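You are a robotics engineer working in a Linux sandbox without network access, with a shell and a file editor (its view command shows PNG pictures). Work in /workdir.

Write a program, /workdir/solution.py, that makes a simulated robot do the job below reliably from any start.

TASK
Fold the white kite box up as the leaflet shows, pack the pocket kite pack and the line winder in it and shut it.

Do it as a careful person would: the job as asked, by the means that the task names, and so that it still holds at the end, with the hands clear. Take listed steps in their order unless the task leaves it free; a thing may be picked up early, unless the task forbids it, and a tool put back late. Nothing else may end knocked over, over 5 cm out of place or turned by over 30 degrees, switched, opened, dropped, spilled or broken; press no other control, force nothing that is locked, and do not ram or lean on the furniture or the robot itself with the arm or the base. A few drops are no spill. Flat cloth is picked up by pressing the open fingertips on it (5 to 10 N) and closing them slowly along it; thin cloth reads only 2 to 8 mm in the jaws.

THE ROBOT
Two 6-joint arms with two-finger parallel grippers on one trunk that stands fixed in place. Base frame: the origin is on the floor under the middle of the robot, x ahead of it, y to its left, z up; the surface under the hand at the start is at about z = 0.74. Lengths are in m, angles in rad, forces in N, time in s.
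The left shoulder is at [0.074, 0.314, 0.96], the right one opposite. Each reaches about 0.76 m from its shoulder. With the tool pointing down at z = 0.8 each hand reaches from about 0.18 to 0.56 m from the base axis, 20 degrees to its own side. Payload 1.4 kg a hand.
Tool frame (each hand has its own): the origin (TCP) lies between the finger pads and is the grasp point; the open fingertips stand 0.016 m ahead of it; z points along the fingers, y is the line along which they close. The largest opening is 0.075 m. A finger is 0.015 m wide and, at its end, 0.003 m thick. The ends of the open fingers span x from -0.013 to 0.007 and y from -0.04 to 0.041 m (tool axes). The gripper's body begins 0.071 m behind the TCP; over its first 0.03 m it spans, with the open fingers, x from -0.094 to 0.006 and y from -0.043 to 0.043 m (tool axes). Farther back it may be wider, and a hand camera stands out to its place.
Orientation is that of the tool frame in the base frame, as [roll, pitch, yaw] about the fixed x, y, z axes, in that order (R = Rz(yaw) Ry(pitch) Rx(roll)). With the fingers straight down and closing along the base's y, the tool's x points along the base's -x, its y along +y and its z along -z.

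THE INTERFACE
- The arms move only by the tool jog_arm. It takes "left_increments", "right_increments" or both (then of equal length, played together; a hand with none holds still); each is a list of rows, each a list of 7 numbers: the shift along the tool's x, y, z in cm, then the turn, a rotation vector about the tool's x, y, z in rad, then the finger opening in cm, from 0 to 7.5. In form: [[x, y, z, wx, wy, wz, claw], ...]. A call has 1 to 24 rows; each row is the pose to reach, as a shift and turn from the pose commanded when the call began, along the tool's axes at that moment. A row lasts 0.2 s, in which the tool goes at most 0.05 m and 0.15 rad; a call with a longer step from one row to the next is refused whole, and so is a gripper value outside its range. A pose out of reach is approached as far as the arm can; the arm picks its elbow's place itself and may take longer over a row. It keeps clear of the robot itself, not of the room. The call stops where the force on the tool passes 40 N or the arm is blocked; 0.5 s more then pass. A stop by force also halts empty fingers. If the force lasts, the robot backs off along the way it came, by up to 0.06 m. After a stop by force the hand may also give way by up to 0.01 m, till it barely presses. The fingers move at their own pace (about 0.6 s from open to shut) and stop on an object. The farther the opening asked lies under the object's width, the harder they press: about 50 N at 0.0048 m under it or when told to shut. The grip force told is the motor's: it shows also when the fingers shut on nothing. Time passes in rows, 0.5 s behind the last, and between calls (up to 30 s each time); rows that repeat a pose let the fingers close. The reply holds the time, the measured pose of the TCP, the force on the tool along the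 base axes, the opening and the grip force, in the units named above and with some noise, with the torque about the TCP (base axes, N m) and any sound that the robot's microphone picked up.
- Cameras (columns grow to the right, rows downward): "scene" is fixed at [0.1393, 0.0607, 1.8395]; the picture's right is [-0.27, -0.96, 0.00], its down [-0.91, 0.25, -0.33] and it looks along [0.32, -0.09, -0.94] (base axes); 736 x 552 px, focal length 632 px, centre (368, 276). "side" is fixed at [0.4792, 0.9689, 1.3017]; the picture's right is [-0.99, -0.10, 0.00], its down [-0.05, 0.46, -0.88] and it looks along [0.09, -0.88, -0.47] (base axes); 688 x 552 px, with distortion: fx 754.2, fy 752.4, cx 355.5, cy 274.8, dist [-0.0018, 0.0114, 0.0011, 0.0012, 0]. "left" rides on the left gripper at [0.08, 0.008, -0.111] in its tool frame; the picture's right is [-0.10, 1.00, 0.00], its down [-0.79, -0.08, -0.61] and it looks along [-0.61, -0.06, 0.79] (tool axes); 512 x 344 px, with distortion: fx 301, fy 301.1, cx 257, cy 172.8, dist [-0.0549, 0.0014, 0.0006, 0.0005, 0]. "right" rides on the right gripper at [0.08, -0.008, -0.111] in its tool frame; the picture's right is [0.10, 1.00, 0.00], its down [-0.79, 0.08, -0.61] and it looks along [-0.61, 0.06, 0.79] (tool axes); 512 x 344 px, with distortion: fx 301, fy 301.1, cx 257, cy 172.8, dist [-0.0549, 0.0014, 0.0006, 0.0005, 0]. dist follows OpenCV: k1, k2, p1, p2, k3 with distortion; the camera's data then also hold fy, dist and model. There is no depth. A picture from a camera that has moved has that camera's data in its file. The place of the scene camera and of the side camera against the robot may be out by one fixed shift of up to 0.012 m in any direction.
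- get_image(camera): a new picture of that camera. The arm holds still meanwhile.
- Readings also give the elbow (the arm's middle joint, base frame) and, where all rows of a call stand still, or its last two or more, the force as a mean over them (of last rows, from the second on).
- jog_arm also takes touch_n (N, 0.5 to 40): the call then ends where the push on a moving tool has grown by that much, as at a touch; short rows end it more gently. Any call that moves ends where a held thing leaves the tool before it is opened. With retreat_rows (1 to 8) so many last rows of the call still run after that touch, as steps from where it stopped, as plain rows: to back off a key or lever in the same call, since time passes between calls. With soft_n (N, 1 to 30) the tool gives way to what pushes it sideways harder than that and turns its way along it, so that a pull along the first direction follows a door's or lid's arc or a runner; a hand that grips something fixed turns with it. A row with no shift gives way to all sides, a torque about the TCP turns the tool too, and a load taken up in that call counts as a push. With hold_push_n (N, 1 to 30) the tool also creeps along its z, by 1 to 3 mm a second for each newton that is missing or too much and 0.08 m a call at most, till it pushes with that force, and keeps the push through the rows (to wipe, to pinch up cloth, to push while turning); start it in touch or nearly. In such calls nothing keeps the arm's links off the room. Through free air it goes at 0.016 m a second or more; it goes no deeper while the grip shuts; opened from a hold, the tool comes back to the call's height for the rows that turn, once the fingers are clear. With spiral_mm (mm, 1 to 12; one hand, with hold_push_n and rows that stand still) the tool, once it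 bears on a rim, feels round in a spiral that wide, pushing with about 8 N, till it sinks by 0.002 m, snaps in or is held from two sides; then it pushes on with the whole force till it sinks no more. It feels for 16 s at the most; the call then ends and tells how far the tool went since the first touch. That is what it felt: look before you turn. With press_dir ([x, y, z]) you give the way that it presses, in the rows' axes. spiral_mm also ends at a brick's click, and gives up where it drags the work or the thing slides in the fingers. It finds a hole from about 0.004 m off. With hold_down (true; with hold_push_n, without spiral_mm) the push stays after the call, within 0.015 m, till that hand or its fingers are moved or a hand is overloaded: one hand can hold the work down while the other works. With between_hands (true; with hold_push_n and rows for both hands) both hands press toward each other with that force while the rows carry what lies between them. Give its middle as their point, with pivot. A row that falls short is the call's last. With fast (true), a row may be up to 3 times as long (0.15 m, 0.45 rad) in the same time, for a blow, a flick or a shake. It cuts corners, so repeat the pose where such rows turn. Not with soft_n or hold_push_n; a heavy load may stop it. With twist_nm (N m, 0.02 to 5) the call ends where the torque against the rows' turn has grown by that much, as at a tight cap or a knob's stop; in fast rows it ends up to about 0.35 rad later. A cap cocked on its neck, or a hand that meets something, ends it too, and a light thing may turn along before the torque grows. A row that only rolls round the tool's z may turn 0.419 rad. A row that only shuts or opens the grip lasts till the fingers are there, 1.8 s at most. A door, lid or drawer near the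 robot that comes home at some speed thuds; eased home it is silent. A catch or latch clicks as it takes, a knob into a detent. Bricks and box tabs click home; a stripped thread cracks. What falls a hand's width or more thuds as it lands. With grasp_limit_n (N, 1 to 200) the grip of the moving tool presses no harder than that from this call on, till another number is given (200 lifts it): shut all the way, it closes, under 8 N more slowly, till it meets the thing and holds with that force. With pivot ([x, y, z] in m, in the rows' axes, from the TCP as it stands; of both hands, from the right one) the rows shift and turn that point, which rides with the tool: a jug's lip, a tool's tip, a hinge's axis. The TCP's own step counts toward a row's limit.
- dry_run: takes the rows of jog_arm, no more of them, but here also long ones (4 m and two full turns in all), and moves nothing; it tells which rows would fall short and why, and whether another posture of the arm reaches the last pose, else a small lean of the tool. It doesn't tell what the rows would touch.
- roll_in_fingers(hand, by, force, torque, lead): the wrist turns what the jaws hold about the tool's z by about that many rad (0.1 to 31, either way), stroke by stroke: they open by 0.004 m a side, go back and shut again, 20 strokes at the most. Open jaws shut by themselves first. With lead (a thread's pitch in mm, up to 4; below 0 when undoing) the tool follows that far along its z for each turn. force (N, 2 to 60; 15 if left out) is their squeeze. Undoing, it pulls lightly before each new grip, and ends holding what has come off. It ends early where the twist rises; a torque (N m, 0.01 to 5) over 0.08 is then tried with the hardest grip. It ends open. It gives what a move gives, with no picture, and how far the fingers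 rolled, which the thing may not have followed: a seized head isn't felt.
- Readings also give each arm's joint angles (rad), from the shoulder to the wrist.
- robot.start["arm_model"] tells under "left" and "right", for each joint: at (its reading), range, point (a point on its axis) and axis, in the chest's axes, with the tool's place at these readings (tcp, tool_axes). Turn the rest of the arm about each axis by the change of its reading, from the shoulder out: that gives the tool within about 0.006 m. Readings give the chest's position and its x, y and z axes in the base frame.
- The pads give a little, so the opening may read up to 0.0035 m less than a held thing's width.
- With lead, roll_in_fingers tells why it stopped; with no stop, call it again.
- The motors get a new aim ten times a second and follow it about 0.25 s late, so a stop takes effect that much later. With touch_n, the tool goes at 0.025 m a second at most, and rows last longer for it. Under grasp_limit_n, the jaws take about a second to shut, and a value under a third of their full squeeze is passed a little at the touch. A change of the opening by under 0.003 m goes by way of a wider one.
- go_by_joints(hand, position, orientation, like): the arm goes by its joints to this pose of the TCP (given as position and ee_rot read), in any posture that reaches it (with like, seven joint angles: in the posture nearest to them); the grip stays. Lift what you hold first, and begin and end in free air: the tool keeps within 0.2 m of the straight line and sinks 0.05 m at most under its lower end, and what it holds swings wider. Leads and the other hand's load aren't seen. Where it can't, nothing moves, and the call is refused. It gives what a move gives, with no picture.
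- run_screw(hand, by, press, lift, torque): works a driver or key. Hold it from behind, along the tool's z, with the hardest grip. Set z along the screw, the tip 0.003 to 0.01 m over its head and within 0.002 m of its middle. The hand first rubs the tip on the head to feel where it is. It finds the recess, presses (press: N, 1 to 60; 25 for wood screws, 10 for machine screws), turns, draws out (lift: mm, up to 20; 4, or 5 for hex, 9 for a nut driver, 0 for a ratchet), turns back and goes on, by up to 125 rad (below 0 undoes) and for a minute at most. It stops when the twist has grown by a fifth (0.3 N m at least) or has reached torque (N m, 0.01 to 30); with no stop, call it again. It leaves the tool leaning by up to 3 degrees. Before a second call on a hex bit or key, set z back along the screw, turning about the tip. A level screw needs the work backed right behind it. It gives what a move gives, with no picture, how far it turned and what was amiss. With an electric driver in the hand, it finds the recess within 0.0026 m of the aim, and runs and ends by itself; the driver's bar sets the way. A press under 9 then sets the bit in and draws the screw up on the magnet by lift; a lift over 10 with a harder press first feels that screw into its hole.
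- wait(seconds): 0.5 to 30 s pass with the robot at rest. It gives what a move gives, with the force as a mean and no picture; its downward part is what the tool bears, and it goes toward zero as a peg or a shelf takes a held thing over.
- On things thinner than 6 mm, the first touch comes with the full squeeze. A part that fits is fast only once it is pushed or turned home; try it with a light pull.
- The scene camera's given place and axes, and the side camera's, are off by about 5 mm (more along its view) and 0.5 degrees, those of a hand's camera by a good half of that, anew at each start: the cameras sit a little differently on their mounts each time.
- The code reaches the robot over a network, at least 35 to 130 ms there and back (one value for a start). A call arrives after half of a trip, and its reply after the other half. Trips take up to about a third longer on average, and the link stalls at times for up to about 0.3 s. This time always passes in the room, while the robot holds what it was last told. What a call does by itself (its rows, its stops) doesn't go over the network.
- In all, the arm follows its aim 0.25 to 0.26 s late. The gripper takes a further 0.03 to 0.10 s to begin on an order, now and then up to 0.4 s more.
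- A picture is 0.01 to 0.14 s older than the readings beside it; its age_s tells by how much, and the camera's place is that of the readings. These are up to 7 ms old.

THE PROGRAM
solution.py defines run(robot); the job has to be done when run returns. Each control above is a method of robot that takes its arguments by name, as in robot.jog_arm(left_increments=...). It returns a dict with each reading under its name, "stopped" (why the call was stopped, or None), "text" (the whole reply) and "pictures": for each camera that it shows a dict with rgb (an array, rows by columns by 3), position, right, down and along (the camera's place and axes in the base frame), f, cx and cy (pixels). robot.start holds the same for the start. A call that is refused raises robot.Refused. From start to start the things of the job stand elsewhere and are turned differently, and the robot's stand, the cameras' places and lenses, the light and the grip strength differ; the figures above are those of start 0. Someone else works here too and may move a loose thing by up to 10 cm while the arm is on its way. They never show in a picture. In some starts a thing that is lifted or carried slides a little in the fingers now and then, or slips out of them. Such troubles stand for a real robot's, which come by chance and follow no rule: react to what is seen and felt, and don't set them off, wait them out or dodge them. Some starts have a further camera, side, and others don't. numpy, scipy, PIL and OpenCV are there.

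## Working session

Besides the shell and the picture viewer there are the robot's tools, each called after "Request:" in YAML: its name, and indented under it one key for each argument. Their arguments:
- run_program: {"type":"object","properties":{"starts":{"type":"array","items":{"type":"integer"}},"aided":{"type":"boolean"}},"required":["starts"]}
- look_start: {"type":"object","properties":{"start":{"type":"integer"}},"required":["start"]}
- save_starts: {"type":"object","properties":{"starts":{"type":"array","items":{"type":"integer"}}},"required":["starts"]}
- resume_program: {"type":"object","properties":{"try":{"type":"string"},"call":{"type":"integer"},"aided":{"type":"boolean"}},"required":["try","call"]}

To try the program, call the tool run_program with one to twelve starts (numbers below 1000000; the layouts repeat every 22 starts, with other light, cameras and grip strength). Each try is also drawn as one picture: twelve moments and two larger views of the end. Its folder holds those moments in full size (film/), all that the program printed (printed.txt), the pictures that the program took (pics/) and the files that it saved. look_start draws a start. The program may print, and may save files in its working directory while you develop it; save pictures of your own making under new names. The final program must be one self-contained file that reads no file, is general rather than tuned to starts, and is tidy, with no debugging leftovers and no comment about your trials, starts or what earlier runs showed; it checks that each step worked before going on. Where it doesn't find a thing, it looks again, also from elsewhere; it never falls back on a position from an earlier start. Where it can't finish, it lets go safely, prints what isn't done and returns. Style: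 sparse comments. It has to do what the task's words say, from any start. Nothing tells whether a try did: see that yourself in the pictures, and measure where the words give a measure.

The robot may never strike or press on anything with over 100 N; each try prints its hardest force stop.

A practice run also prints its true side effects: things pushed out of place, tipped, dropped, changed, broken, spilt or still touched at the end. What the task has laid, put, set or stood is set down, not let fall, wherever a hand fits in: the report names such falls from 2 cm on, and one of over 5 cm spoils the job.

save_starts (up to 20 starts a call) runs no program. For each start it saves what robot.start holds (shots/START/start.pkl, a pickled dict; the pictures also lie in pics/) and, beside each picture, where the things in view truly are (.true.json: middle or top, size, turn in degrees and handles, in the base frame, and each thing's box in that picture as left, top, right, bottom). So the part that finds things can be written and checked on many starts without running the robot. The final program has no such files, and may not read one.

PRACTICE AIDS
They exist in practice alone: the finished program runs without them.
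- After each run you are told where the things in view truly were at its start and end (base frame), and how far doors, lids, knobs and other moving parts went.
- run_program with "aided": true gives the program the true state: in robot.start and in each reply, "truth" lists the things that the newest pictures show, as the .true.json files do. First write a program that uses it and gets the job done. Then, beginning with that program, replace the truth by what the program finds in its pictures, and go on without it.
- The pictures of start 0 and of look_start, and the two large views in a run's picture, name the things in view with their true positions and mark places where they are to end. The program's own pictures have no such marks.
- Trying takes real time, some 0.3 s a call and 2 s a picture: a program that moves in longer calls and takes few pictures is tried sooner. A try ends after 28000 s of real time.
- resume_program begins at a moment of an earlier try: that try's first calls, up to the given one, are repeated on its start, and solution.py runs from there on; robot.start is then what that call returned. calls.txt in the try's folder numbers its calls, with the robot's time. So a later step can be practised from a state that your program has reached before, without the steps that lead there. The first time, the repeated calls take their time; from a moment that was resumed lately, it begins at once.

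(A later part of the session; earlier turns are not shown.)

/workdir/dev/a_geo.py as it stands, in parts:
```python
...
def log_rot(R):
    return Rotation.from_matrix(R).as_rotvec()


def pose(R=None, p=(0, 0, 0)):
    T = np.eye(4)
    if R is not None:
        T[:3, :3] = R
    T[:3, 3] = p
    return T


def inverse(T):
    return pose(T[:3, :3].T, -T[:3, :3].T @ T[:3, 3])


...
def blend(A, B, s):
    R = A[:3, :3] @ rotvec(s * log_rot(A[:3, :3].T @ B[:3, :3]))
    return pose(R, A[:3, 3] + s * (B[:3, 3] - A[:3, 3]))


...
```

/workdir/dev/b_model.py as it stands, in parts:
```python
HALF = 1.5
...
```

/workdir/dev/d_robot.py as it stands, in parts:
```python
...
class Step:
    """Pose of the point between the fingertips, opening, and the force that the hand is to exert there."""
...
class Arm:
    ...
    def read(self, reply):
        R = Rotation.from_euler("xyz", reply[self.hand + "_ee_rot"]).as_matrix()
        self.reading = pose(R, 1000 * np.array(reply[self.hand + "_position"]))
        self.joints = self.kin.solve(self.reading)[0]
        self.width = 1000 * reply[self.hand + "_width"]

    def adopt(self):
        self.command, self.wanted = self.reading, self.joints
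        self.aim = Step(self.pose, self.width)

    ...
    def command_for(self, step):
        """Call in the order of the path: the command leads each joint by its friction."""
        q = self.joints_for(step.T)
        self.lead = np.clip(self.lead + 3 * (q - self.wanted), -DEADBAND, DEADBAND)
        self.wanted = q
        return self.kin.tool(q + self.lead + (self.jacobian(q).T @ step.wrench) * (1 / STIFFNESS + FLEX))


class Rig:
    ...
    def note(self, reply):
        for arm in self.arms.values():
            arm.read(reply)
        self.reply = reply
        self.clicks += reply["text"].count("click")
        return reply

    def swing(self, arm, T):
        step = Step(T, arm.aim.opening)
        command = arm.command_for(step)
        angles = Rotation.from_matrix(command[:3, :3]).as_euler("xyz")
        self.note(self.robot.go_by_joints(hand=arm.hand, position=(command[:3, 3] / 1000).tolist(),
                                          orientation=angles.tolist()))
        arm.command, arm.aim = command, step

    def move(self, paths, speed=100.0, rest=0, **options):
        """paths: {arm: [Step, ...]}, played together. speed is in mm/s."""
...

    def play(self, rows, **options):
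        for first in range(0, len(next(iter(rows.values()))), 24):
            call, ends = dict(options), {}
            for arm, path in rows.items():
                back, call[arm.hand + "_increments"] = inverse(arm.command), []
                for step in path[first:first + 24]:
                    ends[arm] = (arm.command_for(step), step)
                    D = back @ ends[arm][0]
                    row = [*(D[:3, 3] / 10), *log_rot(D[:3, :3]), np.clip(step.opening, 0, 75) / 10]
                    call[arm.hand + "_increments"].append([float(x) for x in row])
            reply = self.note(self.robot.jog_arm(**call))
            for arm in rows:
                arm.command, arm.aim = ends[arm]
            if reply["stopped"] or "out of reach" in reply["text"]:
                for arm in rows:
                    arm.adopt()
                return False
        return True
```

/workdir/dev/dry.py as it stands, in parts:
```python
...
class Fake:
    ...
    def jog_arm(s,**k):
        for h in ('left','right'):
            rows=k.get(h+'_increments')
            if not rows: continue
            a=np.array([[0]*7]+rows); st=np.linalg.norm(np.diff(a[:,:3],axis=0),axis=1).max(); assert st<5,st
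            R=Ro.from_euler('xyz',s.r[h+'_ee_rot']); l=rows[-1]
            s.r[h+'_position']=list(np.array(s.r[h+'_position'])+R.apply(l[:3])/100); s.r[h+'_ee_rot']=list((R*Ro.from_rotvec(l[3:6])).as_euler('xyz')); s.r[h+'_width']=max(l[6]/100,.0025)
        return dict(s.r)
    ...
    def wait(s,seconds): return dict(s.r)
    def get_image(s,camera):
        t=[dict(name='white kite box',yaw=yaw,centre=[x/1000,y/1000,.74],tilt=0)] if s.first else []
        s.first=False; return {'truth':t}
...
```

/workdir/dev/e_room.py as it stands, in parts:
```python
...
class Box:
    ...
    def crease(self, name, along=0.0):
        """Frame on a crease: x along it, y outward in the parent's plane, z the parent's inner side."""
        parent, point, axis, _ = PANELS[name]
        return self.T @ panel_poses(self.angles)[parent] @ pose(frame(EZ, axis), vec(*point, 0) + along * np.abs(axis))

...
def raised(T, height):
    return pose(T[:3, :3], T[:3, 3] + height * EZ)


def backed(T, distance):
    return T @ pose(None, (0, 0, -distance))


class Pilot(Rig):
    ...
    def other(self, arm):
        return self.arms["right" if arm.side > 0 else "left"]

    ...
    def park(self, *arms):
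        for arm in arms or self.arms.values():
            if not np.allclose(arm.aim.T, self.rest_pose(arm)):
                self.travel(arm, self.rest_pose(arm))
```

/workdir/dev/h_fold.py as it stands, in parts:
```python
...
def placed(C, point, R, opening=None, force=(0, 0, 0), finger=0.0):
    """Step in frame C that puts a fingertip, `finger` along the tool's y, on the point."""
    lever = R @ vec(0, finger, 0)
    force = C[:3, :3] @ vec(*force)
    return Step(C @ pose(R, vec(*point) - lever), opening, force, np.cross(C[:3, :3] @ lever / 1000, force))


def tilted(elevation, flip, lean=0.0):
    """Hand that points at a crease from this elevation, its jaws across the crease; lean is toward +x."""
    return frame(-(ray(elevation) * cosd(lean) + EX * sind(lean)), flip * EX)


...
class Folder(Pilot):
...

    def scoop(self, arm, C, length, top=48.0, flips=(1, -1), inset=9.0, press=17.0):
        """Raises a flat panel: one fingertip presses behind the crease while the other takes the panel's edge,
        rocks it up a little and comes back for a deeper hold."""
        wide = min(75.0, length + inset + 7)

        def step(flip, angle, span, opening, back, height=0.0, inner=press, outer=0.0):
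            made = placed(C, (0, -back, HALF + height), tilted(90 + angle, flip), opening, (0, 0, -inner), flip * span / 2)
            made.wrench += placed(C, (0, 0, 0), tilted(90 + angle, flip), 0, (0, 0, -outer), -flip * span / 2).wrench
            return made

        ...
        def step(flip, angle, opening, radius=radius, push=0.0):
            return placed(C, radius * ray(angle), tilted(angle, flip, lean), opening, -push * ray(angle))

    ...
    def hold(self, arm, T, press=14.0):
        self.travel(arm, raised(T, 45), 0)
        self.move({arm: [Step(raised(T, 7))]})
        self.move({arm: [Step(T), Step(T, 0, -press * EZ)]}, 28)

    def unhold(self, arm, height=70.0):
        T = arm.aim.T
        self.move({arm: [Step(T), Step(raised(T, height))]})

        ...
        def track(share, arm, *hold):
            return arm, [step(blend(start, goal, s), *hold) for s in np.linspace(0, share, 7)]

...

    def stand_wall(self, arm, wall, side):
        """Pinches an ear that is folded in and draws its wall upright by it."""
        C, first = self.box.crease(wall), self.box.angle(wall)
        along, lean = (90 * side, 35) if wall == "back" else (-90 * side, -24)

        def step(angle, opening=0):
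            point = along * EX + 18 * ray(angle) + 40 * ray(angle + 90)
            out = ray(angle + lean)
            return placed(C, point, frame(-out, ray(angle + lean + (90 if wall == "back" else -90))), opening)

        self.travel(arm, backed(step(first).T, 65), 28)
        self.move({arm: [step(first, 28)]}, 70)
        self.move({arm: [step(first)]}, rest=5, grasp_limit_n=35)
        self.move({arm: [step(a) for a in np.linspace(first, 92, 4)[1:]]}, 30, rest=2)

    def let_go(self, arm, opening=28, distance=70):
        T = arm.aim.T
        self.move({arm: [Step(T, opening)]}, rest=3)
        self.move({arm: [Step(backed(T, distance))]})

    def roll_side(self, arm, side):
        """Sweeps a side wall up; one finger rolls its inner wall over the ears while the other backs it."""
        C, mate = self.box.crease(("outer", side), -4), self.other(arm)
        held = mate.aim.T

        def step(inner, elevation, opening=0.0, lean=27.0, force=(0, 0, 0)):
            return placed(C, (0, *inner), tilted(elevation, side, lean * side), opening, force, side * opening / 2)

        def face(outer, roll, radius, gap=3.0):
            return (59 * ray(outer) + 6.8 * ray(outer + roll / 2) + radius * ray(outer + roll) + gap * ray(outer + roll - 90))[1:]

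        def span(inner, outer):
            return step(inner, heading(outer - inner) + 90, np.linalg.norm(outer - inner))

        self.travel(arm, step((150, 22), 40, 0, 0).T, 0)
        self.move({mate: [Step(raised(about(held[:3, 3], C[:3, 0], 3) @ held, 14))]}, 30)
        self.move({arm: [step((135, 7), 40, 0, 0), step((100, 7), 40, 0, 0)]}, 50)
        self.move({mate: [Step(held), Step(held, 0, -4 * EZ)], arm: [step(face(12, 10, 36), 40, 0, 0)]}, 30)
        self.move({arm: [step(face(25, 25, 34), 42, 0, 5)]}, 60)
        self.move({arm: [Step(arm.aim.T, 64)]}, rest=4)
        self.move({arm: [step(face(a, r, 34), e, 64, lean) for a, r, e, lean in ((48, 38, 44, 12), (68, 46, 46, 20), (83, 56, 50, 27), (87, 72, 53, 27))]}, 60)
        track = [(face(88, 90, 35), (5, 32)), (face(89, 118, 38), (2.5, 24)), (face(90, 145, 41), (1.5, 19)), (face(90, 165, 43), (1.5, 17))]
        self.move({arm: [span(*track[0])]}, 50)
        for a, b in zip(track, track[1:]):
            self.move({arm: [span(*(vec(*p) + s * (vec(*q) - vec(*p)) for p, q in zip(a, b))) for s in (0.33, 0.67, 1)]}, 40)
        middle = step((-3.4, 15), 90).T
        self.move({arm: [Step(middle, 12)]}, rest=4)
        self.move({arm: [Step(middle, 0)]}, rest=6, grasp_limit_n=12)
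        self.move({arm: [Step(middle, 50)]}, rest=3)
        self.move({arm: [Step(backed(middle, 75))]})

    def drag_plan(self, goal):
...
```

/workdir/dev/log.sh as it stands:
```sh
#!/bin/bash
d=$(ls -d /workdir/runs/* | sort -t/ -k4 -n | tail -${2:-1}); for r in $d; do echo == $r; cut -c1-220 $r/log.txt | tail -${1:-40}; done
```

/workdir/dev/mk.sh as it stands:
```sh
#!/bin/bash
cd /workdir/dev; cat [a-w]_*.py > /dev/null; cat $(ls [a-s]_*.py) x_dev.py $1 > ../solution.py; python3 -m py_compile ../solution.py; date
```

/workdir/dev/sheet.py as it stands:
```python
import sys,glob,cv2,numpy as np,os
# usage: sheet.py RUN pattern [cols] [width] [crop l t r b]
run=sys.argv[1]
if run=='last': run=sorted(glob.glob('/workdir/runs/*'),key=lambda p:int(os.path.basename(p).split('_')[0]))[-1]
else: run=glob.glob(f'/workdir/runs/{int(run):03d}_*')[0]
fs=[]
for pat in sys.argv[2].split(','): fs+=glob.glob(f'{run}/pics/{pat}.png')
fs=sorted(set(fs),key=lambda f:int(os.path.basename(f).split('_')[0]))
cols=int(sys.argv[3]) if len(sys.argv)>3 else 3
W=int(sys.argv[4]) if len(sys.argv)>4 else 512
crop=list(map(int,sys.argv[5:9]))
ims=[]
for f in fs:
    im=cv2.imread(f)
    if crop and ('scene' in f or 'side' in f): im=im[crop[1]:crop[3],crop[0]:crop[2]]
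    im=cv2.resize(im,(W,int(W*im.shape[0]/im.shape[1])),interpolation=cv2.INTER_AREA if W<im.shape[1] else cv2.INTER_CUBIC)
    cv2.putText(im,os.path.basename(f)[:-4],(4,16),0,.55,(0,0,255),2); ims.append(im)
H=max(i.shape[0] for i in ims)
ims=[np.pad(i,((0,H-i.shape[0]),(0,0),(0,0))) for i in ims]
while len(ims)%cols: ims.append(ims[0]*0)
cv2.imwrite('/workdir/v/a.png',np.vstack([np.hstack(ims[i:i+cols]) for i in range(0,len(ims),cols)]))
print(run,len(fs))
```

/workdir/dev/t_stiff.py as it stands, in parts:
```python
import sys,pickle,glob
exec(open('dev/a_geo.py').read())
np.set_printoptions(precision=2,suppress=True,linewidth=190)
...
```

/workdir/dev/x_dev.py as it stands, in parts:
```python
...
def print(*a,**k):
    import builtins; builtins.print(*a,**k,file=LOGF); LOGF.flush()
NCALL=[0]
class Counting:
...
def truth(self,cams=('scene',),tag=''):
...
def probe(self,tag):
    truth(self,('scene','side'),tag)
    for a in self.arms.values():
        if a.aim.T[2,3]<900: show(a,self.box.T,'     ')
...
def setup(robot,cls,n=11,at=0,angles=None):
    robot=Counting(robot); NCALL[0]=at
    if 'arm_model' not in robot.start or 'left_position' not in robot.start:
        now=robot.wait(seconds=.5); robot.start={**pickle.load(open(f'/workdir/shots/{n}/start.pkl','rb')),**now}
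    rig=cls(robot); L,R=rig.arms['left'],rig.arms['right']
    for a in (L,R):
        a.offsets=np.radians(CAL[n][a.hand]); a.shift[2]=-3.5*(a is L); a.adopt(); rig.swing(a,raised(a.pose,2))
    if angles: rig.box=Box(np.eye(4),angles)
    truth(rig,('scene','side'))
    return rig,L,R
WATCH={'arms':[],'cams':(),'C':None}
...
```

Request:
resume_program:
  try: "033_start11"
  call: 210
  aided: true

```text
start 11: the program ran to its end; ended at 462 s after 56 calls; force stops 0; side effects: none; picture: runs/039_start11/film.png
truly, at the start (base frame, m): white kite box middle [0.427, 0.127, 0.741], turned -88.0 degrees; pocket kite pack middle [0.482, 0.465, 0.749], turned -140.0 degrees; white kite box inside top [0.431, 0.127, 0.743], turned -88.0 degrees; line winder middle [0.51, -0.203, 0.748], turned 90.0 degrees; white kite box left inner wall middle [0.419, 0.315, 0.741], turned to 0.0 degrees (shut 90.0, open 0.0); white kite box left wall top middle [0.421, 0.282, 0.741], turned to 0.0 degrees (shut 90.0, open 0.0); white kite box left front ear middle [0.338, 0.238, 0.741], turned to -0.0 degrees (shut 90.0, open 0.0); white kite box left outer wall middle [0.422, 0.25, 0.741], turned to -0.0 degrees (shut 90.0, open 0.0); white kite box right inner wall middle [0.435, -0.061, 0.741], turned to 0.0 degrees (shut 90.0, open 0.0)
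truly, at the end (base frame, m): white kite box middle [0.397, 0.01, 0.741], turned -93.0 degrees; pocket kite pack middle [0.482, 0.465, 0.749], turned -140.0 degrees; white kite box inside top [0.401, 0.01, 0.743], turned -93.0 degrees; line winder middle [0.506, -0.227, 0.748], turned 104.0 degrees; white kite box left inner wall middle [0.408, 0.198, 0.743], turned to 0.0 degrees (shut 90.0, open 0.0); white kite box right wall top middle [0.389, -0.121, 0.79], turned to 55.7 degrees (shut 90.0, open 0.0); white kite box right inner wall middle [0.39, -0.097, 0.811], turned to 36.3 degrees (shut 90.0, open 0.0); white kite box left wall top middle [0.406, 0.165, 0.742], turned to 0.0 degrees (shut 90.0, open 0.0); white kite box right lid wing middle [0.464, -0.097, 0.855], turned to 18.5 degrees (shut 90.0, open 0.0); white kite box left lid wing middle [0.483, 0.109, 0.854], turned to 0.1 degrees (shut 90.0, open 0.0); white kite box right outer wall middle [0.39, -0.103, 0.764], turned to 49.6 degrees (shut 90.0, open 0.0); white kite box left front ear middle [0.369, 0.103, 0.771], turned to 86.3 degrees (shut 90.0, open 0.0); white kite box left outer wall middle [0.404, 0.133, 0.742], turned to 0.7 degrees (shut 90.0, open 0.0); white kite box right front ear middle [0.358, -0.079, 0.771], turned to 88.9 degrees (shut 90.0, open 0.0); white kite box right back ear middle [0.428, -0.084, 0.773], turned to 85.0 degrees (shut 90.0, open 0.0); white kite box left back ear middle [0.438, 0.099, 0.773], turned to 86.4 degrees (shut 90.0, open 0.0)
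truly, parts that move: white kite box left inner wall turns from 90 (shut) to 0 (open) degrees: 0 at the start, 0 to 0 on the way, 0 at the end; white kite box left wall top turns from 90 (shut) to 0 (open) degrees: 0 at the start, 0 to 0 on the way, 0 at the end; white kite box left front ear turns from 90 (shut) to 0 (open) degrees: -0 at the start, -0 to 91.6 on the way, 86.3 at the end; white kite box left outer wall turns from 90 (shut) to 0 (open) degrees: -0 at the start, -0 to 1.5 on the way, 0.7 at the end; white kite box right inner wall turns from 90 (shut) to 0 (open) degrees: 0 at the start, 0 to 66 on the way, 36.3 at the end; white kite box right wall top turns from 90 (shut) to 0 (open) degrees: 0.1 at the start, 0.1 to 98.5 on the way, 55.7 at the end; white kite box right lid wing turns from 90 (shut) to 0 (open) degrees: -0.3 at the start, -1.5 to 21.4 on the way, 18.5 at the end; white kite box right front ear turns from 90 (shut) to 0 (open) degrees: 90.9 at the start, 88.9 to 90.9 on the way, 88.9 at the end
```

```bash
cd /workdir && dev/log.sh 60
```

```text
== /workdir/runs/039_start11
214  [399.0, 1.0] -91 front=78 back=74 fe+=91 be+=85 fe-=88 be-=86
221 front [398.0, 3.0] -91 front=91 back=74 fe+=91 be+=85 fe-=91 be-=86
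      l tip [-88.4 -16.4  17. ] aim [-88.  -14.9  18.1] F [ 1.   1.8 -1.6] w 2.3
224  [398.0, 3.0] -91 front=86 back=74 fe+=91 be+=85 fe-=88 be-=86
230 back [401.0, 4.0] -90 front=86 back=92 fe+=91 be+=85 fe-=88 be-=88
      l tip [-89.1  14.2  17.9] aim [-88.7  14.5  18.1] F [ 0.3 -0.3  0.1] w 2.3
232  [401.0, 4.0] -90 front=86 back=92 fe+=91 be+=85 fe-=88 be-=88
    232 r w 0.0 tips [  7.3 150.   21.7] [  7.3 150.   21.7] err [ 3.3 -0.  -0.3] rot [ 0.4 -0.3  0.1] F [-1.8 -0.3 -1.9]
234  tilt 6 [398.0, 3.0] -90 front=86 back=86 fe+=91 be+=85 fe-=88 be-=88
236  tilt 5 [401.0, 23.0] -91 front=86 back=87 fe+=91 be+=85 o+=3 fe-=88 be-=92
    236 r w 0.0 tips [  6.  107.8   3.5] [  6.  107.8   3.5] err [ 2.   7.8 -3.5] rot [ 0.8 -0.4 -0.4] F [-0.5 -3.4  0.3]
238  tilt 6 [404.0, 22.0] -93 front=86 back=87 fe+=91 be+=85 o+=7 t+=6 i+=5 fe-=91 be-=94
    238 r w 0.0 tips [ 10.9 105.5  20.6] [ 10.9 105.5  20.6] err [ 6.9  6.8 -4.4] rot [ 1.2 -1.6 -0.1] F [-0.3 -2.5  0.9]
240  tilt 6 [404.0, 22.0] -93 front=86 back=87 fe+=91 be+=85 o+=15 t+=13 i+=12 fe-=91 be-=94
    240 r w 0.0 tips [ 6.3 90.7 48.2] [ 6.3 90.7 48.2] err [ 2.3  7.6 -5. ] rot [ 1.6 -0.7 -0.5] F [-0.3 -2.4  0.2]
242  tilt 6 [404.0, 22.0] -93 front=86 back=87 fe+=91 be+=85 o+=36 t+=9 i+=8 fe-=91 be-=94
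    242 r w 63.8 tips [ 6.  66.2 71.7] [  6.7 110.3  25.5] err [ 2.3  5.2 -4.6] rot [ 1.7 -0.6 -0.3] F [-0.1 -1.1 -0. ]
244  tilt 6 [404.0, 21.0] -94 front=86 back=87 fe+=91 be+=90 o+=90 t+=41 i+=11 fe-=91 be-=95
    244 r w 63.8 tips [  1.1 -27.7  82.5] [ 1.8 23.  43.8] err [-2.5  3.4  2.8] rot [-0.4 -0.1 -0.7] F [-0.7 -2.9 -2.3]
246  tilt 5 [404.0, 21.0] -94 front=86 back=86 fe+=91 be+=90 o+=90 t+=68 i+=9 fe-=91 be-=95
    246 r w 55.7 tips [ -2.2 -34.   74.8] [-2.   8.2 38.4] err [-6.1  3.4  6.5] rot [-0.3  0.9 -0.9] F [-1.6 -3.7 -4.3]
248  tilt 5 [404.0, 21.0] -94 front=86 back=86 fe+=91 be+=90 o+=90 t+=98 i+=12 fe-=91 be-=95
    248 r w 49.0 tips [ -3.6 -47.7  58.9] [-4.6 -5.9 33.3] err [-8.1 -8.1 10.1] rot [-2.   1.9  0.3] F [-0.7 -0.5 -1.8]
250  tilt 5 [404.0, 20.0] -94 front=86 back=86 fe+=90 be+=90 o+=90 t+=98 i+=42 fe-=91 be-=95
    250 r w 36.0 tips [ -4.8 -44.4  43.5] [ -5.4 -10.6  31.3] err [ -9.1 -12.   13.3] rot [-3.2  2.1  0.3] F [-2.  -1.3 -4.3]
252  tilt 4 [410.0, 22.0] -90 front=86 back=86 fe+=89 be+=89 w+=21 o+=89 t+=97 i+=64 fe-=88 be-=93
    252 r w 23.5 tips [-16.7 -36.   35.7] [-14.7 -13.2  30.6] err [-19.7 -15.   15.1] rot [-7.   2.7 -5.3] F [ 0.2 -2.5 -3.5]
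254  tilt 3 [411.0, 21.0] -88 front=86 back=86 fe+=89 be+=89 w+=21 o+=89 t+=96 i+=65 fe-=86 be-=91
    254 r w 19.8 tips [-20.2 -35.3  33.9] [-18.8 -15.7  31.1] err [-23.5 -22.1  17.5] rot [-8.1  4.3 -4.4] F [-0.2 -1.7 -4.2]
256  tilt 2 [411.0, 20.0] -88 front=86 back=86 fe+=89 be+=89 w+=21 o+=89 t+=95 i+=66 fe-=86 be-=90
    256 r w 20.2 tips [-19.6 -34.1  33.5] [-18.5 -14.1  31. ] err [-23.1 -20.7  17.3] rot [-7.   4.3 -3.6] F [-0.4 -1.4 -3.9]
258  tilt 2 [405.0, 13.0] -90 front=86 back=86 fe+=89 be+=89 w+=21 o+=89 t+=95 i+=57 fe-=86 be-=90
    258 r w 50.2 tips [ -6.6 -37.7  24.4] [-6.  12.4 22.4] err [-10.3  -9.2   8.4] rot [-2.2  1.8 -0.7] F [-0.4 -0.2 -1.6]
260  tilt 2 [399.0, 9.0] -93 front=86 back=85 fe+=89 be+=85 w+=18 o+=59 t+=64 i+=40 fe-=88 be-=92
    260 r w 50.2 tips [ 34.5 -29.7  82.9] [34.8 20.5 82.8] err [-3.4 -1.2  1. ] rot [-0.1  0.3 -0.4] F [1.9 1.  1.6]
266 end [397.0, 10.0] -93 front=86 back=85 fe+=89 be+=85 w+=18 o+=50 t+=56 i+=36 fe-=86 be-=86
```

```bash
cd /workdir && python3 dev/sheet.py last '*scene' 5 330 200 120 620 460
```

```text
/workdir/runs/039_start11 20
```

View /workdir/v/a.png

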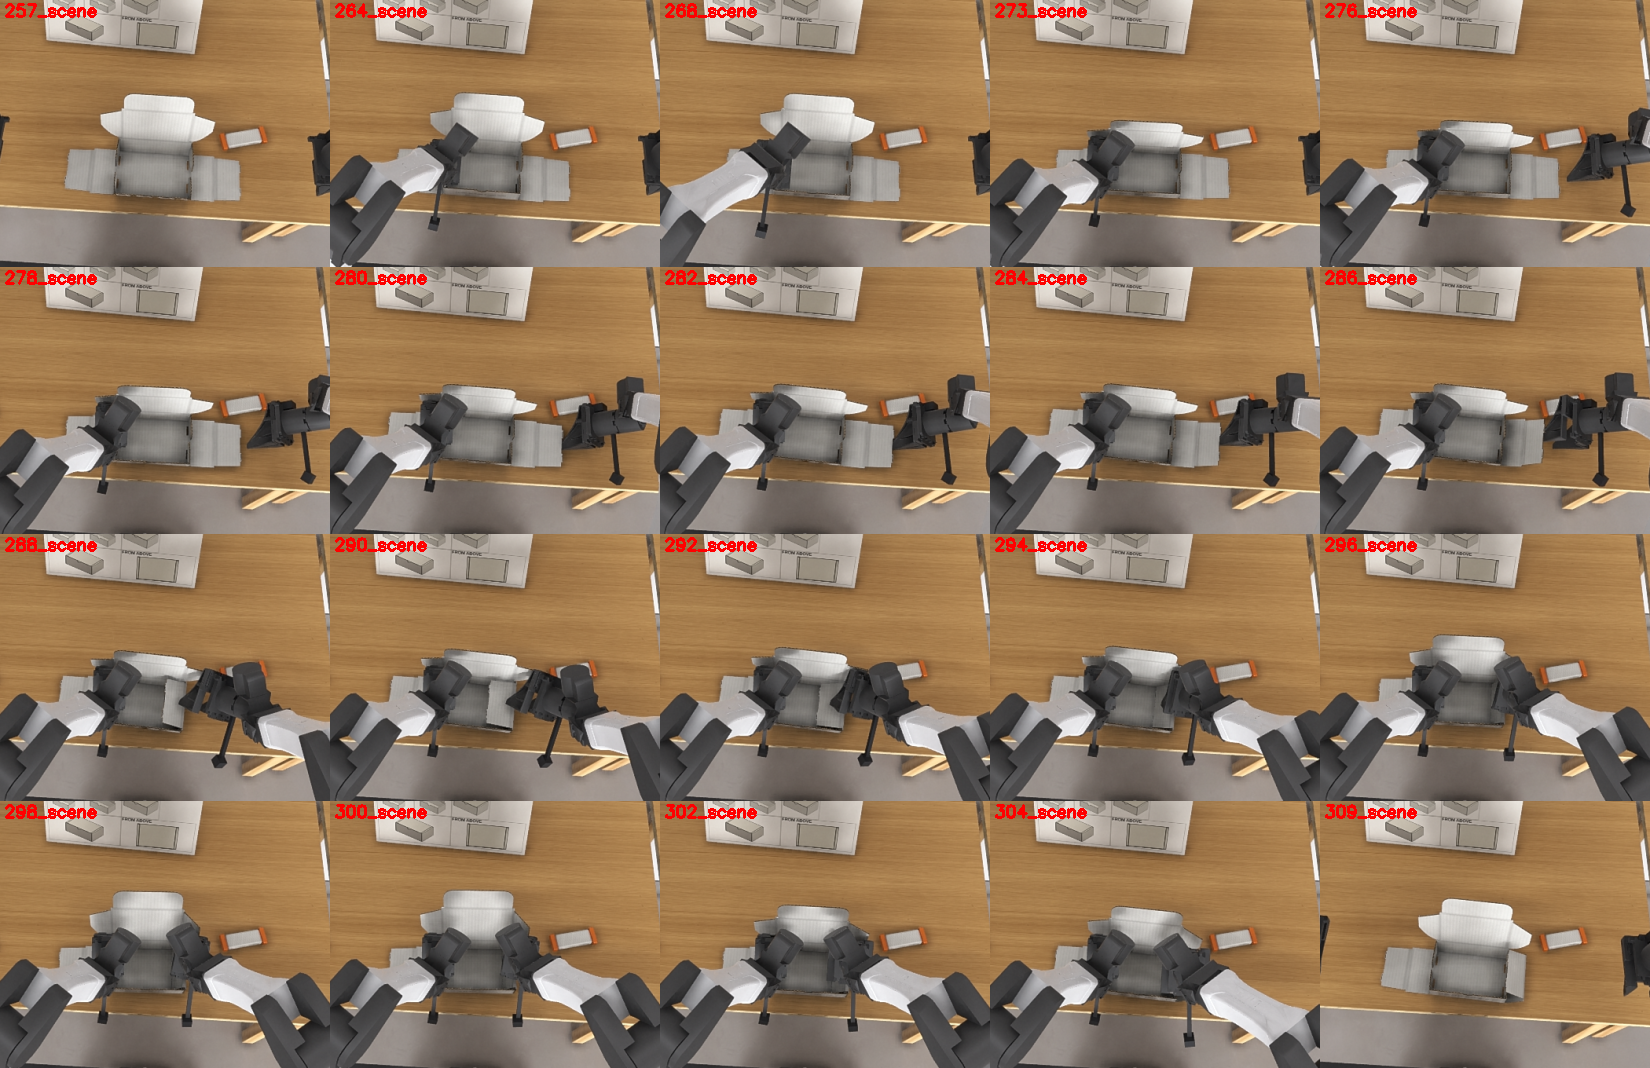

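```bash
cd /workdir && python3 - <<'EOF'
s=open('dev/h_fold.py').read()
s=s.replace("flips=(1, -1), inset=9.0, press=17.0):","flips=(1, -1), lean=0.0, inset=9.0, press=17.0):")
s=s.replace('''            made = placed(C, (0, -back, HALF + height), tilted(90 + angle, flip), opening, (0, 0, -inner), flip * span / 2)
            made.wrench += placed(C, (0, 0, 0), tilted(90 + angle, flip), 0, (0, 0, -outer), -flip * span / 2).wrench
''','''            R = tilted(90 + angle, flip, lean)
            made = placed(C, (0, -back, HALF + height + 7.5 * abs(R[2, 0])), R, opening, (0, 0, -inner), flip * span / 2)
            made.wrench += placed(C, (0, 0, 0), R, 0, (0, 0, -outer), -flip * span / 2).wrench
''')
s=s.replace('''        C, mate = self.box.crease(("outer", side), -4), self.other(arm)
        held = mate.aim.T
''','''        C = self.box.crease(("outer", side), -6)
''')
a=s.index("        self.move({mate: [Step(raised(about"); b=s.index("        self.move({arm: [Step(arm.aim.T, 64)]}")
s=s[:a]+'''        self.move({arm: [step((135, 6), 40, 0, 0)] + [step((y, 2), 40, 0, 0) for y in (130, 111)]}, 40)
        self.move({arm: [step(face(12, 22, 40), 40, 0, 0), step(face(25, 30, 36), 42, 0, 5)]}, 60)
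'''+s[b:]
s=s.replace('''    def stand_wall(''','''    def hold_base(self, arm, side):
        """Presses the base down near the side wall on this side."""
        self.hold(arm, placed(self.box.crease(("outer", side), -8), (0, -56, HALF + 3), tilted(74, side, 24 * side)).T)

    def stand_wall(''')
open('dev/h_fold.py','w').write(s)
EOF
cat > dev/e1.py <<'EOF'
def run(robot):
    job,L,R=setup(robot,Folder,at=230,angles={'front':86,'back':90,('front ear',1):91,('front ear',-1):88,('back ear',1):85,('back ear',-1):86})
    job.let_go(L); job.park(L); truth(job,('scene','side'))
    s,arm=1,R
    print(job.scoop(arm,job.box.crease(('inner',s),-15),56.4,31,(s,),22*s)); job.probe('scooped')
    job.hold_base(job.other(arm),-s)
    WATCH.update(arms=[arm],cams=('scene',),C=job.box.crease(('outer',s)))
    job.roll_side(arm,s); WATCH.update(arms=[])
    job.unhold(L); job.park(); job.probe('end')
EOF
python3 - <<'EOF'
s=open('/workdir/dev/x_dev.py').read()
s=s.replace("a.adopt(); rig.swing(a,raised(a.pose,2))","a.adopt(); rig.swing(a,raised(a.pose,2)) if a.pose[2,3]>850 else rig.move({a:[Step(a.pose,0 if a.width<12 else a.width)]})")
open('/workdir/dev/x_dev.py','w').write(s)
EOF
dev/mk.sh e1.py; python3 dev/dry.py 400 0 -90 | grep -i -E "reach|Trouble|cpu"
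```

```text
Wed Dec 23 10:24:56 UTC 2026
out of reach left -0.05
 cpu 1.7
```

Request:
resume_program:
  try: "039_start11"
  call: 230
  aided: true

```text
start 11: the program ran to its end; ended at 501 s after 57 calls; force stops 0; side effects: none; picture: runs/040_start11/film.png
truly, at the start (base frame, m): white kite box middle [0.427, 0.127, 0.741], turned -88.0 degrees; pocket kite pack middle [0.482, 0.465, 0.749], turned -140.0 degrees; white kite box inside top [0.431, 0.127, 0.743], turned -88.0 degrees; line winder middle [0.51, -0.203, 0.748], turned 90.0 degrees; white kite box left inner wall middle [0.419, 0.315, 0.741], turned to 0.0 degrees (shut 90.0, open 0.0); white kite box left wall top middle [0.421, 0.282, 0.741], turned to 0.0 degrees (shut 90.0, open 0.0); white kite box left front ear middle [0.338, 0.238, 0.741], turned to -0.0 degrees (shut 90.0, open 0.0); white kite box left outer wall middle [0.422, 0.25, 0.741], turned to -0.0 degrees (shut 90.0, open 0.0); white kite box right inner wall middle [0.435, -0.061, 0.741], turned to 0.0 degrees (shut 90.0, open 0.0)
truly, at the end (base frame, m): white kite box middle [0.387, -0.008, 0.741], turned -98.0 degrees; pocket kite pack middle [0.482, 0.465, 0.749], turned -140.0 degrees; white kite box inside top [0.391, -0.008, 0.743], turned -98.0 degrees; line winder middle [0.506, -0.227, 0.748], turned 104.0 degrees; white kite box right wall top middle [0.369, -0.137, 0.791], turned to 38.2 degrees (shut 90.0, open 0.0); white kite box right lid wing middle [0.448, -0.121, 0.855], turned to -0.3 degrees (shut 90.0, open 0.0); white kite box right inner wall middle [0.373, -0.112, 0.808], turned to 62.0 degrees (shut 90.0, open 0.0); white kite box left inner wall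 middle [0.414, 0.179, 0.743], turned to 0.3 degrees (shut 90.0, open 0.0); white kite box right outer wall middle [0.372, -0.119, 0.765], turned to 51.1 degrees (shut 90.0, open 0.0); white kite box left wall top middle [0.409, 0.147, 0.742], turned to 0.5 degrees (shut 90.0, open 0.0); white kite box right front ear middle [0.341, -0.092, 0.771], turned to 89.4 degrees (shut 90.0, open 0.0); white kite box right back ear middle [0.411, -0.104, 0.773], turned to 85.1 degrees (shut 90.0, open 0.0); white kite box left lid wing middle [0.477, 0.084, 0.855], turned to 0.1 degrees (shut 90.0, open 0.0); white kite box left front ear middle [0.367, 0.088, 0.771], turned to 86.4 degrees (shut 90.0, open 0.0); white kite box left outer wall middle [0.405, 0.114, 0.742], turned to 0.6 degrees (shut 90.0, open 0.0); white kite box left back ear middle [0.436, 0.078, 0.773], turned to 86.1 degrees (shut 90.0, open 0.0)
truly, parts that move: white kite box left inner wall turns from 90 (shut) to 0 (open) degrees: 0 at the start, 0 to 0.3 on the way, 0.3 at the end; white kite box left wall top turns from 90 (shut) to 0 (open) degrees: 0 at the start, 0 to 0.5 on the way, 0.5 at the end; white kite box left front ear turns from 90 (shut) to 0 (open) degrees: -0 at the start, -0 to 91.6 on the way, 86.4 at the end; white kite box left outer wall turns from 90 (shut) to 0 (open) degrees: -0 at the start, -0 to 0.6 on the way, 0.6 at the end; white kite box right inner wall turns from 90 (shut) to 0 (open) degrees: 0 at the start, -0.3 to 111.3 on the way, 62 at the end; white kite box right wall top turns from 90 (shut) to 0 (open) degrees: 0.1 at the start, -1 to 68.9 on the way, 38.2 at the end; white kite box right lid wing turns from 90 (shut) to 0 (open) degrees: -0.3 at the start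, -0.3 to -0.3 on the way, -0.3 at the end; white kite box right front ear turns from 90 (shut) to 0 (open) degrees: 90.9 at the start, 89.4 to 95.7 on the way, 89.4 at the end
```

```bash
cd /workdir && dev/log.sh 60
```

```text
== /workdir/runs/040_start11
234  [401.0, 4.0] -90 front=86 back=92 fe+=91 be+=85 fe-=88 be-=88
239  [401.0, 4.0] -90 front=86 back=92 fe+=91 be+=85 fe-=88 be-=86
True
253 scooped [400.0, 2.0] -90 front=86 back=82 fe+=91 be+=85 i+=12 fe-=88 be-=86
      r tip [189.1 -14.6  89.7] aim [187.7 -14.   89.5] F [ 0.4 -0.1  1.1] w 72.6
258  [400.0, 2.0] -90 front=86 back=82 fe+=91 be+=85 i+=10 fe-=88 be-=86
    258 r w 0.0 tips [  8.1 150.3  22.1] [  8.1 150.3  22.1] err [2.1 0.3 0.1] rot [ 0.2 -0.5  0.1] F [-0.3 -0.  -0.2]
260  [400.0, 2.0] -90 front=86 back=82 fe+=91 be+=85 t+=3 i+=17 fe-=88 be-=86
    260 r w 0.0 tips [  6.1 114.4  -0.3] [  6.1 114.4  -0.3] err [ 0.1  3.4 -2.3] rot [ 0.5 -0.2 -0.4] F [-0.2 -1.4  0.5]
262  [400.0, 2.0] -90 front=86 back=82 fe+=91 be+=85 o+=23 t+=10 i+=25 fe-=88 be-=86
    262 r w 0.0 tips [ 4.  88.2 52.2] [ 4.  88.2 52.2] err [-2.   6.4 -4.8] rot [ 1.2  0.5 -0.4] F [ 0.  -2.   0.6]
264  [400.0, 2.0] -90 front=86 back=82 fe+=91 be+=85 o+=44 t+=8 i+=23 fe-=88 be-=86
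    264 r w 63.5 tips [ 4.  64.5 75.4] [  4.2 108.   29.1] err [-1.9  4.5 -4.8] rot [ 1.1  0.4 -0.6] F [ 0.1 -1.1  0.4]
266  [400.0, 2.0] -90 front=86 back=81 fe+=96 be+=92 o+=91 t+=40 i+=30 fe-=88 be-=86
    266 r w 63.5 tips [  5.6 -24.4  77.8] [ 6.9 26.6 40. ] err [ 0.2  6.8 -1.4] rot [ 0.4 -0.5 -1.1] F [-1.6 -3.7 -2.6]
268  [400.0, 2.0] -90 front=86 back=81 fe+=94 be+=92 o+=91 t+=54 i+=29 fe-=88 be-=86
    268 r w 55.4 tips [  2.6 -36.2  71.6] [ 2.5  5.7 35.5] err [-3.4  1.   3.5] rot [-0.3  0.7 -0.4] F [-0.7 -1.6 -1.8]
270  [400.0, 2.0] -90 front=86 back=82 fe+=93 be+=91 o+=90 t+=63 i+=50 fe-=88 be-=86
    270 r w 48.1 tips [  0.  -36.7  53.3] [ 0.2  4.9 29.3] err [-5.9  2.8  5.3] rot [-0.5  1.  -0.8] F [-1.3 -3.3 -3.6]
272  [400.0, 2.0] -90 front=86 back=82 fe+=91 be+=90 o+=90 t+=65 i+=80 fe-=88 be-=86
    272 r w 33.8 tips [ -0.4 -29.5  33.4] [-0.4  3.  24. ] err [-6.4  2.2  4.6] rot [ 0.5  1.2 -0.4] F [-0.8 -1.4 -2.3]
274  [400.0, 2.0] -90 front=86 back=82 fe+=90 be+=89 o+=89 t+=69 i+=94 fe-=88 be-=86
    274 r w 22.2 tips [  0.4 -19.8  24.3] [ 0.4  2.3 22.3] err [-5.6  0.9  5.3] rot [ 0.1  1.3 -0.1] F [-0.9 -1.1 -2.7]
  NOTE 275 ['stopped in row 3 (right hand): the held thing left the tool; the commanded pose is now the measured one']
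276  [401.0, 3.0] -90 front=86 back=82 fe+=90 be+=90 o+=90 t+=68 i+=109 fe-=88 be-=86
    276 r w 12.7 tips [ -0.6 -10.5  22.8] [-0.5  2.2 22.7] err [0. 0. 0.] rot [0. 0. 0.] F [0. 0. 0.]
278  [401.0, 4.0] -90 front=86 back=82 fe+=90 be+=90 o+=90 t+=69 i+=111 fe-=88 be-=86
    278 r w 8.6 tips [ 0.1 -8.8 22.2] [ 0.1 -0.2 22.1] err [-5.9 -1.1  7.1] rot [-0.5  1.1 -0.2] F [-0.6 -1.1 -3.4]
280  [401.0, 1.0] -90 front=86 back=82 fe+=89 be+=89 o+=88 t+=56 i+=96 fe-=88 be-=86
    280 r w 50.4 tips [  6.3 -31.8  15.5] [ 5.9 18.6 15.1] err [ 0.1 -3.2  0.3] rot [-0.5  0.1  0.5] F [0.1 0.1 0.1]
282  [387.0, -8.0] -98 front=86 back=80 fe+=89 be+=85 o+=51 t+=38 i+=62 fe-=86 be-=86
    282 r w 50.2 tips [ 43.6 -26.2  78.9] [43.8 24.  79.4] err [ 3.7  2.3 -2.7] rot [ 0.5 -0.7 -0.2] F [0.3 0.2 0.7]
287 end [387.0, -8.0] -98 front=86 back=80 fe+=89 be+=85 o+=51 t+=38 i+=62 fe-=86 be-=86
```

```bash
cd /workdir && python3 - <<'EOF'
s=open('dev/d_robot.py').read()
a=s.index("    def play(self, rows")
s=s[:a]+'''    def play(self, rows, **options):
        first, total = 0, len(next(iter(rows.values())))
        while first < total:
            call, ends = dict(options), {}
            for arm, path in rows.items():
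                back, call[arm.hand + "_increments"], last = inverse(arm.command), [], np.eye(4)
                for step in path[first:first + 24]:
                    ends[arm] = (arm.command_for(step), step)
                    D = back @ ends[arm][0]
                    jump = inverse(last) @ D
                    share = min(1, 48 / (np.linalg.norm(jump[:3, 3]) + 1e-6), 0.145 / (np.linalg.norm(log_rot(jump[:3, :3])) + 1e-6))
                    last = blend(last, D, share)
                    row = [*(last[:3, 3] / 10), *log_rot(last[:3, :3]), np.clip(step.opening, 0, 75) / 10]
                    call[arm.hand + "_increments"].append([float(x) for x in row])
                ends[arm] = (arm.command @ last, step)
            reply = self.note(self.robot.jog_arm(**call))
            for arm in rows:
                arm.command, arm.aim = ends[arm]
            if reply["stopped"] or "out of reach" in reply["text"]:
                for arm in rows:
                    arm.adopt()
                row = re.search(r"stopped in row (\\d+).*left the tool", reply["text"])
                if not row:
                    return False
                first += max(int(row.group(1)) - 1, 1) - 24
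            first += 24
        return True
'''
open('dev/d_robot.py','w').write(s)
s=open('dev/a_geo.py').read()
s="import re\n"+s
open('dev/a_geo.py','w').write(s)
s=open('dev/h_fold.py').read()
s=s.replace('''        self.move({arm: [span(*track[0])]}, 50)
''','''        self.move({arm: [span(*track[0])]}, 50)
        self.unhold(self.other(arm))
        self.stand_wall(self.other(arm), "back", -side)
''').replace("lean=27.0, force","lean=29.0, force").replace("(83, 56, 50, 27), (87, 72, 53, 27)","(83, 56, 50, 29), (87, 72, 53, 29)")
s=s.replace("        self.move({arm: [Step(backed(middle, 75))]})\n","        self.move({arm: [Step(raised(middle, 70))]})\n")
open('dev/h_fold.py','w').write(s)
EOF
cat > dev/e1.py <<'EOF'
def run(robot):
    job,L,R=setup(robot,Folder,at=253,angles={'front':86,'back':82,('front ear',1):91,('front ear',-1):88,('back ear',1):85,('back ear',-1):86})
    s,arm=1,R
    job.hold_base(job.other(arm),-s)
    WATCH.update(arms=[arm],cams=('scene',),C=job.box.crease(('outer',s)))
    job.roll_side(arm,s); WATCH.update(arms=[])
    job.let_go(L); job.park(); job.probe('end')
EOF
sed -i 's/if a.pose\[2,3\]>850 else/if a.pose[2,3]>820 else/' dev/x_dev.py
dev/mk.sh e1.py; python3 dev/dry.py 400 0 -90 | grep -i -E "reach|Trouble|cpu"
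```

```text
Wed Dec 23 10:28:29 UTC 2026
 cpu 1.4
```

Request:
resume_program:
  try: "040_start11"
  call: 253
  aided: true

```text
start 11: the program ran to its end; ended at 515 s after 50 calls; force stops 0; side effects: none; picture: runs/041_start11/film.png
truly, at the start (base frame, m): white kite box middle [0.427, 0.127, 0.741], turned -88.0 degrees; pocket kite pack middle [0.482, 0.465, 0.749], turned -140.0 degrees; white kite box inside top [0.431, 0.127, 0.743], turned -88.0 degrees; line winder middle [0.51, -0.203, 0.748], turned 90.0 degrees; white kite box left inner wall middle [0.419, 0.315, 0.741], turned to 0.0 degrees (shut 90.0, open 0.0); white kite box left wall top middle [0.421, 0.282, 0.741], turned to 0.0 degrees (shut 90.0, open 0.0); white kite box left front ear middle [0.338, 0.238, 0.741], turned to -0.0 degrees (shut 90.0, open 0.0); white kite box left outer wall middle [0.422, 0.25, 0.741], turned to -0.0 degrees (shut 90.0, open 0.0); white kite box right inner wall middle [0.435, -0.061, 0.741], turned to 0.0 degrees (shut 90.0, open 0.0)
truly, at the end (base frame, m): white kite box middle [0.402, 0.004, 0.741], turned -88.0 degrees; pocket kite pack middle [0.482, 0.465, 0.749], turned -140.0 degrees; white kite box inside top [0.406, 0.004, 0.743], turned -88.0 degrees; line winder middle [0.506, -0.227, 0.748], turned 104.0 degrees; white kite box left inner wall middle [0.396, 0.192, 0.742], turned to 0.0 degrees (shut 90.0, open 0.0); white kite box right wall top middle [0.406, -0.127, 0.79], turned to 40.4 degrees (shut 90.0, open 0.0); white kite box right inner wall middle [0.405, -0.101, 0.807], turned to 62.7 degrees (shut 90.0, open 0.0); white kite box left wall top middle [0.397, 0.16, 0.742], turned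 to -0.0 degrees (shut 90.0, open 0.0); white kite box left lid wing middle [0.472, 0.11, 0.855], turned to 0.1 degrees (shut 90.0, open 0.0); white kite box right lid wing middle [0.479, -0.097, 0.855], turned to -1.2 degrees (shut 90.0, open 0.0); white kite box right outer wall middle [0.406, -0.108, 0.764], turned to 50.4 degrees (shut 90.0, open 0.0); white kite box right front ear middle [0.371, -0.088, 0.771], turned to 87.5 degrees (shut 90.0, open 0.0); white kite box left outer wall middle [0.398, 0.127, 0.742], turned to 0.1 degrees (shut 90.0, open 0.0); white kite box left front ear middle [0.366, 0.094, 0.771], turned to 87.3 degrees (shut 90.0, open 0.0); white kite box left back ear middle [0.435, 0.097, 0.773], turned to 86.4 degrees (shut 90.0, open 0.0); white kite box right back ear middle [0.441, -0.087, 0.773], turned to 85.0 degrees (shut 90.0, open 0.0)
truly, parts that move: white kite box left inner wall turns from 90 (shut) to 0 (open) degrees: 0 at the start, 0 to 0 on the way, 0 at the end; white kite box left wall top turns from 90 (shut) to 0 (open) degrees: 0 at the start, 0 to 0 on the way, -0 at the end; white kite box left front ear turns from 90 (shut) to 0 (open) degrees: -0 at the start, -0 to 89.4 on the way, 87.3 at the end; white kite box left outer wall turns from 90 (shut) to 0 (open) degrees: -0 at the start, -0 to 0.1 on the way, 0.1 at the end; white kite box right inner wall turns from 90 (shut) to 0 (open) degrees: 0 at the start, -0.3 to 110.4 on the way, 62.7 at the end; white kite box left back ear turns from 90 (shut) to 0 (open) degrees: 88 at the start, 86.2 to 89.8 on the way, 86.4 at the end; white kite box left lid wing turns from 90 (shut) to 0 (open) degrees: 0.1 at the start, 0.1 to 0.1 on the way, 0.1 at the end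; white kite box back wall turns from 90 (shut) to 0 (open) degrees: 91.9 at the start, 81 to 91.9 on the way, 82 at the end
```

```bash
cd /workdir && dev/log.sh 60 | cut -c1-170
```

```text
== /workdir/runs/041_start11
257  [400.0, 2.0] -90 front=86 back=82 fe+=91 be+=85 i+=12 fe-=88 be-=86
262  [400.0, 2.0] -90 front=86 back=82 fe+=91 be+=85 i+=11 fe-=88 be-=86
    262 r w 0.0 tips [  7.4 150.9  22.7] [  7.4 150.9  22.7] err [1.4 0.9 0.7] rot [ 0.3 -0.2  0.3] F [-0.  -0.1 -0.5]
264  [400.0, 2.0] -90 front=86 back=82 fe+=91 be+=85 t+=3 i+=17 fe-=88 be-=86
    264 r w 0.0 tips [  6.3 114.4  -0. ] [  6.3 114.4  -0. ] err [ 0.3  3.4 -2. ] rot [ 0.6 -0.3 -0.4] F [-0.1 -1.2  0.4]
266  [400.0, 2.0] -90 front=86 back=82 fe+=91 be+=85 o+=22 t+=10 i+=26 fe-=88 be-=86
    266 r w 0.0 tips [ 4.3 87.7 52.1] [ 4.3 87.7 52.1] err [-1.7  5.9 -4.9] rot [ 1.1  0.4 -0.3] F [ 0.1 -1.7  1.1]
268  [400.0, 2.0] -90 front=86 back=82 fe+=91 be+=85 o+=44 t+=8 i+=23 fe-=88 be-=86
    268 r w 63.5 tips [ 4.3 65.9 75.8] [  4.3 109.6  29.7] err [-1.7  5.9 -4.3] rot [ 1.5  0.5 -0.6] F [-0.1 -1.6 -0.1]
270  [400.0, 2.0] -90 front=86 back=81 fe+=96 be+=92 o+=91 t+=40 i+=31 fe-=88 be-=86
    270 r w 63.5 tips [  6.4 -23.7  77. ] [ 7.5 27.3 39.2] err [ 1.   7.5 -2.3] rot [ 0.6 -0.5 -1. ] F [-2.  -4.2 -2.7]
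272  [400.0, 2.0] -90 front=86 back=81 fe+=94 be+=92 o+=91 t+=54 i+=30 fe-=88 be-=86
    272 r w 55.4 tips [  2.5 -35.9  71.9] [ 2.6  6.  35.6] err [-3.5  1.2  3.7] rot [-0.4  0.4 -0.4] F [-0.2 -1.7 -1.7]
274  [400.0, 4.0] -90 front=86 back=81 fe+=94 be+=92 o+=91 t+=53 i+=29 fe-=88 be-=86
276  [400.0, 4.0] -90 front=86 back=81 fe+=94 be+=92 o+=91 t+=53 i+=29 fe-=88 be-=86
278  [400.0, 4.0] -90 front=86 back=81 fe+=94 be+=92 o+=91 t+=53 i+=29 fe-=88 be-=86
280  [401.0, 4.0] -90 front=86 back=81 fe+=94 be+=92 o+=91 t+=53 i+=28 fe-=88 be-=89
282  [401.0, 5.0] -90 front=86 back=81 fe+=91 be+=90 w+=-3 o+=90 t+=54 i+=28 fe-=88 be-=89
284  [401.0, 7.0] -89 front=86 back=81 fe+=91 be+=90 w+=-3 o+=90 t+=67 i+=42 fe-=88 be-=89
    284 r w 48.7 tips [ -0.6 -41.4  55.9] [-1.1  0.4 30.9] err [-6.8 -1.8  7.4] rot [-1.5  1.2  0. ] F [-0.6 -2.3 -2.4]
286  [401.0, 8.0] -90 front=86 back=81 fe+=91 be+=90 o+=90 t+=70 i+=71 fe-=89 be-=89
    286 r w 35.6 tips [ -1.4 -36.2  36.5] [-1.6 -2.3 25.7] err [-7.5 -3.8  7. ] rot [-0.9  1.4 -0. ] F [-0.8 -0.9 -2. ]
288  [400.0, 9.0] -90 front=86 back=81 fe+=90 be+=90 o+=89 t+=75 i+=91 fe-=89 be-=90
    288 r w 20.2 tips [  0.2 -24.2  24.5] [ 0.1 -4.2 22.4] err [-5.8 -4.6  5.4] rot [-0.8  1.3  0.1] F [-0.6 -0.4 -1.5]
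  NOTE 289 ['stopped in row 5 (right hand): the held thing left the tool; the commanded pose is now the measured one']
291  [400.0, 7.0] -90 front=86 back=81 fe+=90 be+=90 o+=90 t+=70 i+=107 fe-=89 be-=89
    291 r w 12.4 tips [  0.4 -13.4  18.6] [ 0.4 -1.  18.4] err [-5.6 -3.8  3.5] rot [-0.9  1.2  0. ] F [-0.1 -0.  -0.6]
293  [400.0, 7.0] -90 front=86 back=81 fe+=90 be+=90 o+=90 t+=70 i+=110 fe-=89 be-=89
    293 r w 8.8 tips [  0.5 -10.7  18.7] [ 0.5 -1.9 18.6] err [-5.5 -2.9  3.7] rot [-0.6  1.3 -0. ] F [-0.2 -0.1 -0.9]
295  [400.0, 7.0] -90 front=86 back=81 fe+=90 be+=89 o+=88 t+=62 i+=95 fe-=89 be-=89
    295 r w 50.3 tips [  0.8 -31.5  18.6] [ 0.8 18.8 18.1] err [-5.2 -2.9  3.3] rot [-0.6  1.2 -0. ] F [-0.1 -0.1 -0.7]
297  [402.0, 4.0] -88 front=86 back=81 fe+=88 be+=88 o+=52 t+=40 i+=63 fe-=87 be-=87
    297 r w 50.2 tips [  7.9 -26.1  81.8] [ 7.8 24.1 82.5] err [ 1.8  2.4 -2.8] rot [ 0.7 -0.4  0.1] F [0.5 0.3 1.3]
303 end [402.0, 4.0] -88 front=86 back=81 fe+=88 be+=85 o+=50 t+=40 i+=63 fe-=87 be-=86
```

```bash
cd /workdir && cat > dev/e1.py <<'EOF'
def run(robot):
    robot=Counting(robot); NCALL[0]=293
    for c in ('scene','side','left','right'):
        for x in robot.get_image(camera=c).get('truth') or []:
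            if 'box' in x['name']: print(c,x['name'][15:],x.get('now'),np.array(x['centre'])*1000,x.get('tilt'))
    r=robot.wait(seconds=.5); print(r['text'])
EOF
dev/mk.sh e1.py
```

```text
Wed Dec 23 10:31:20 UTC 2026
```

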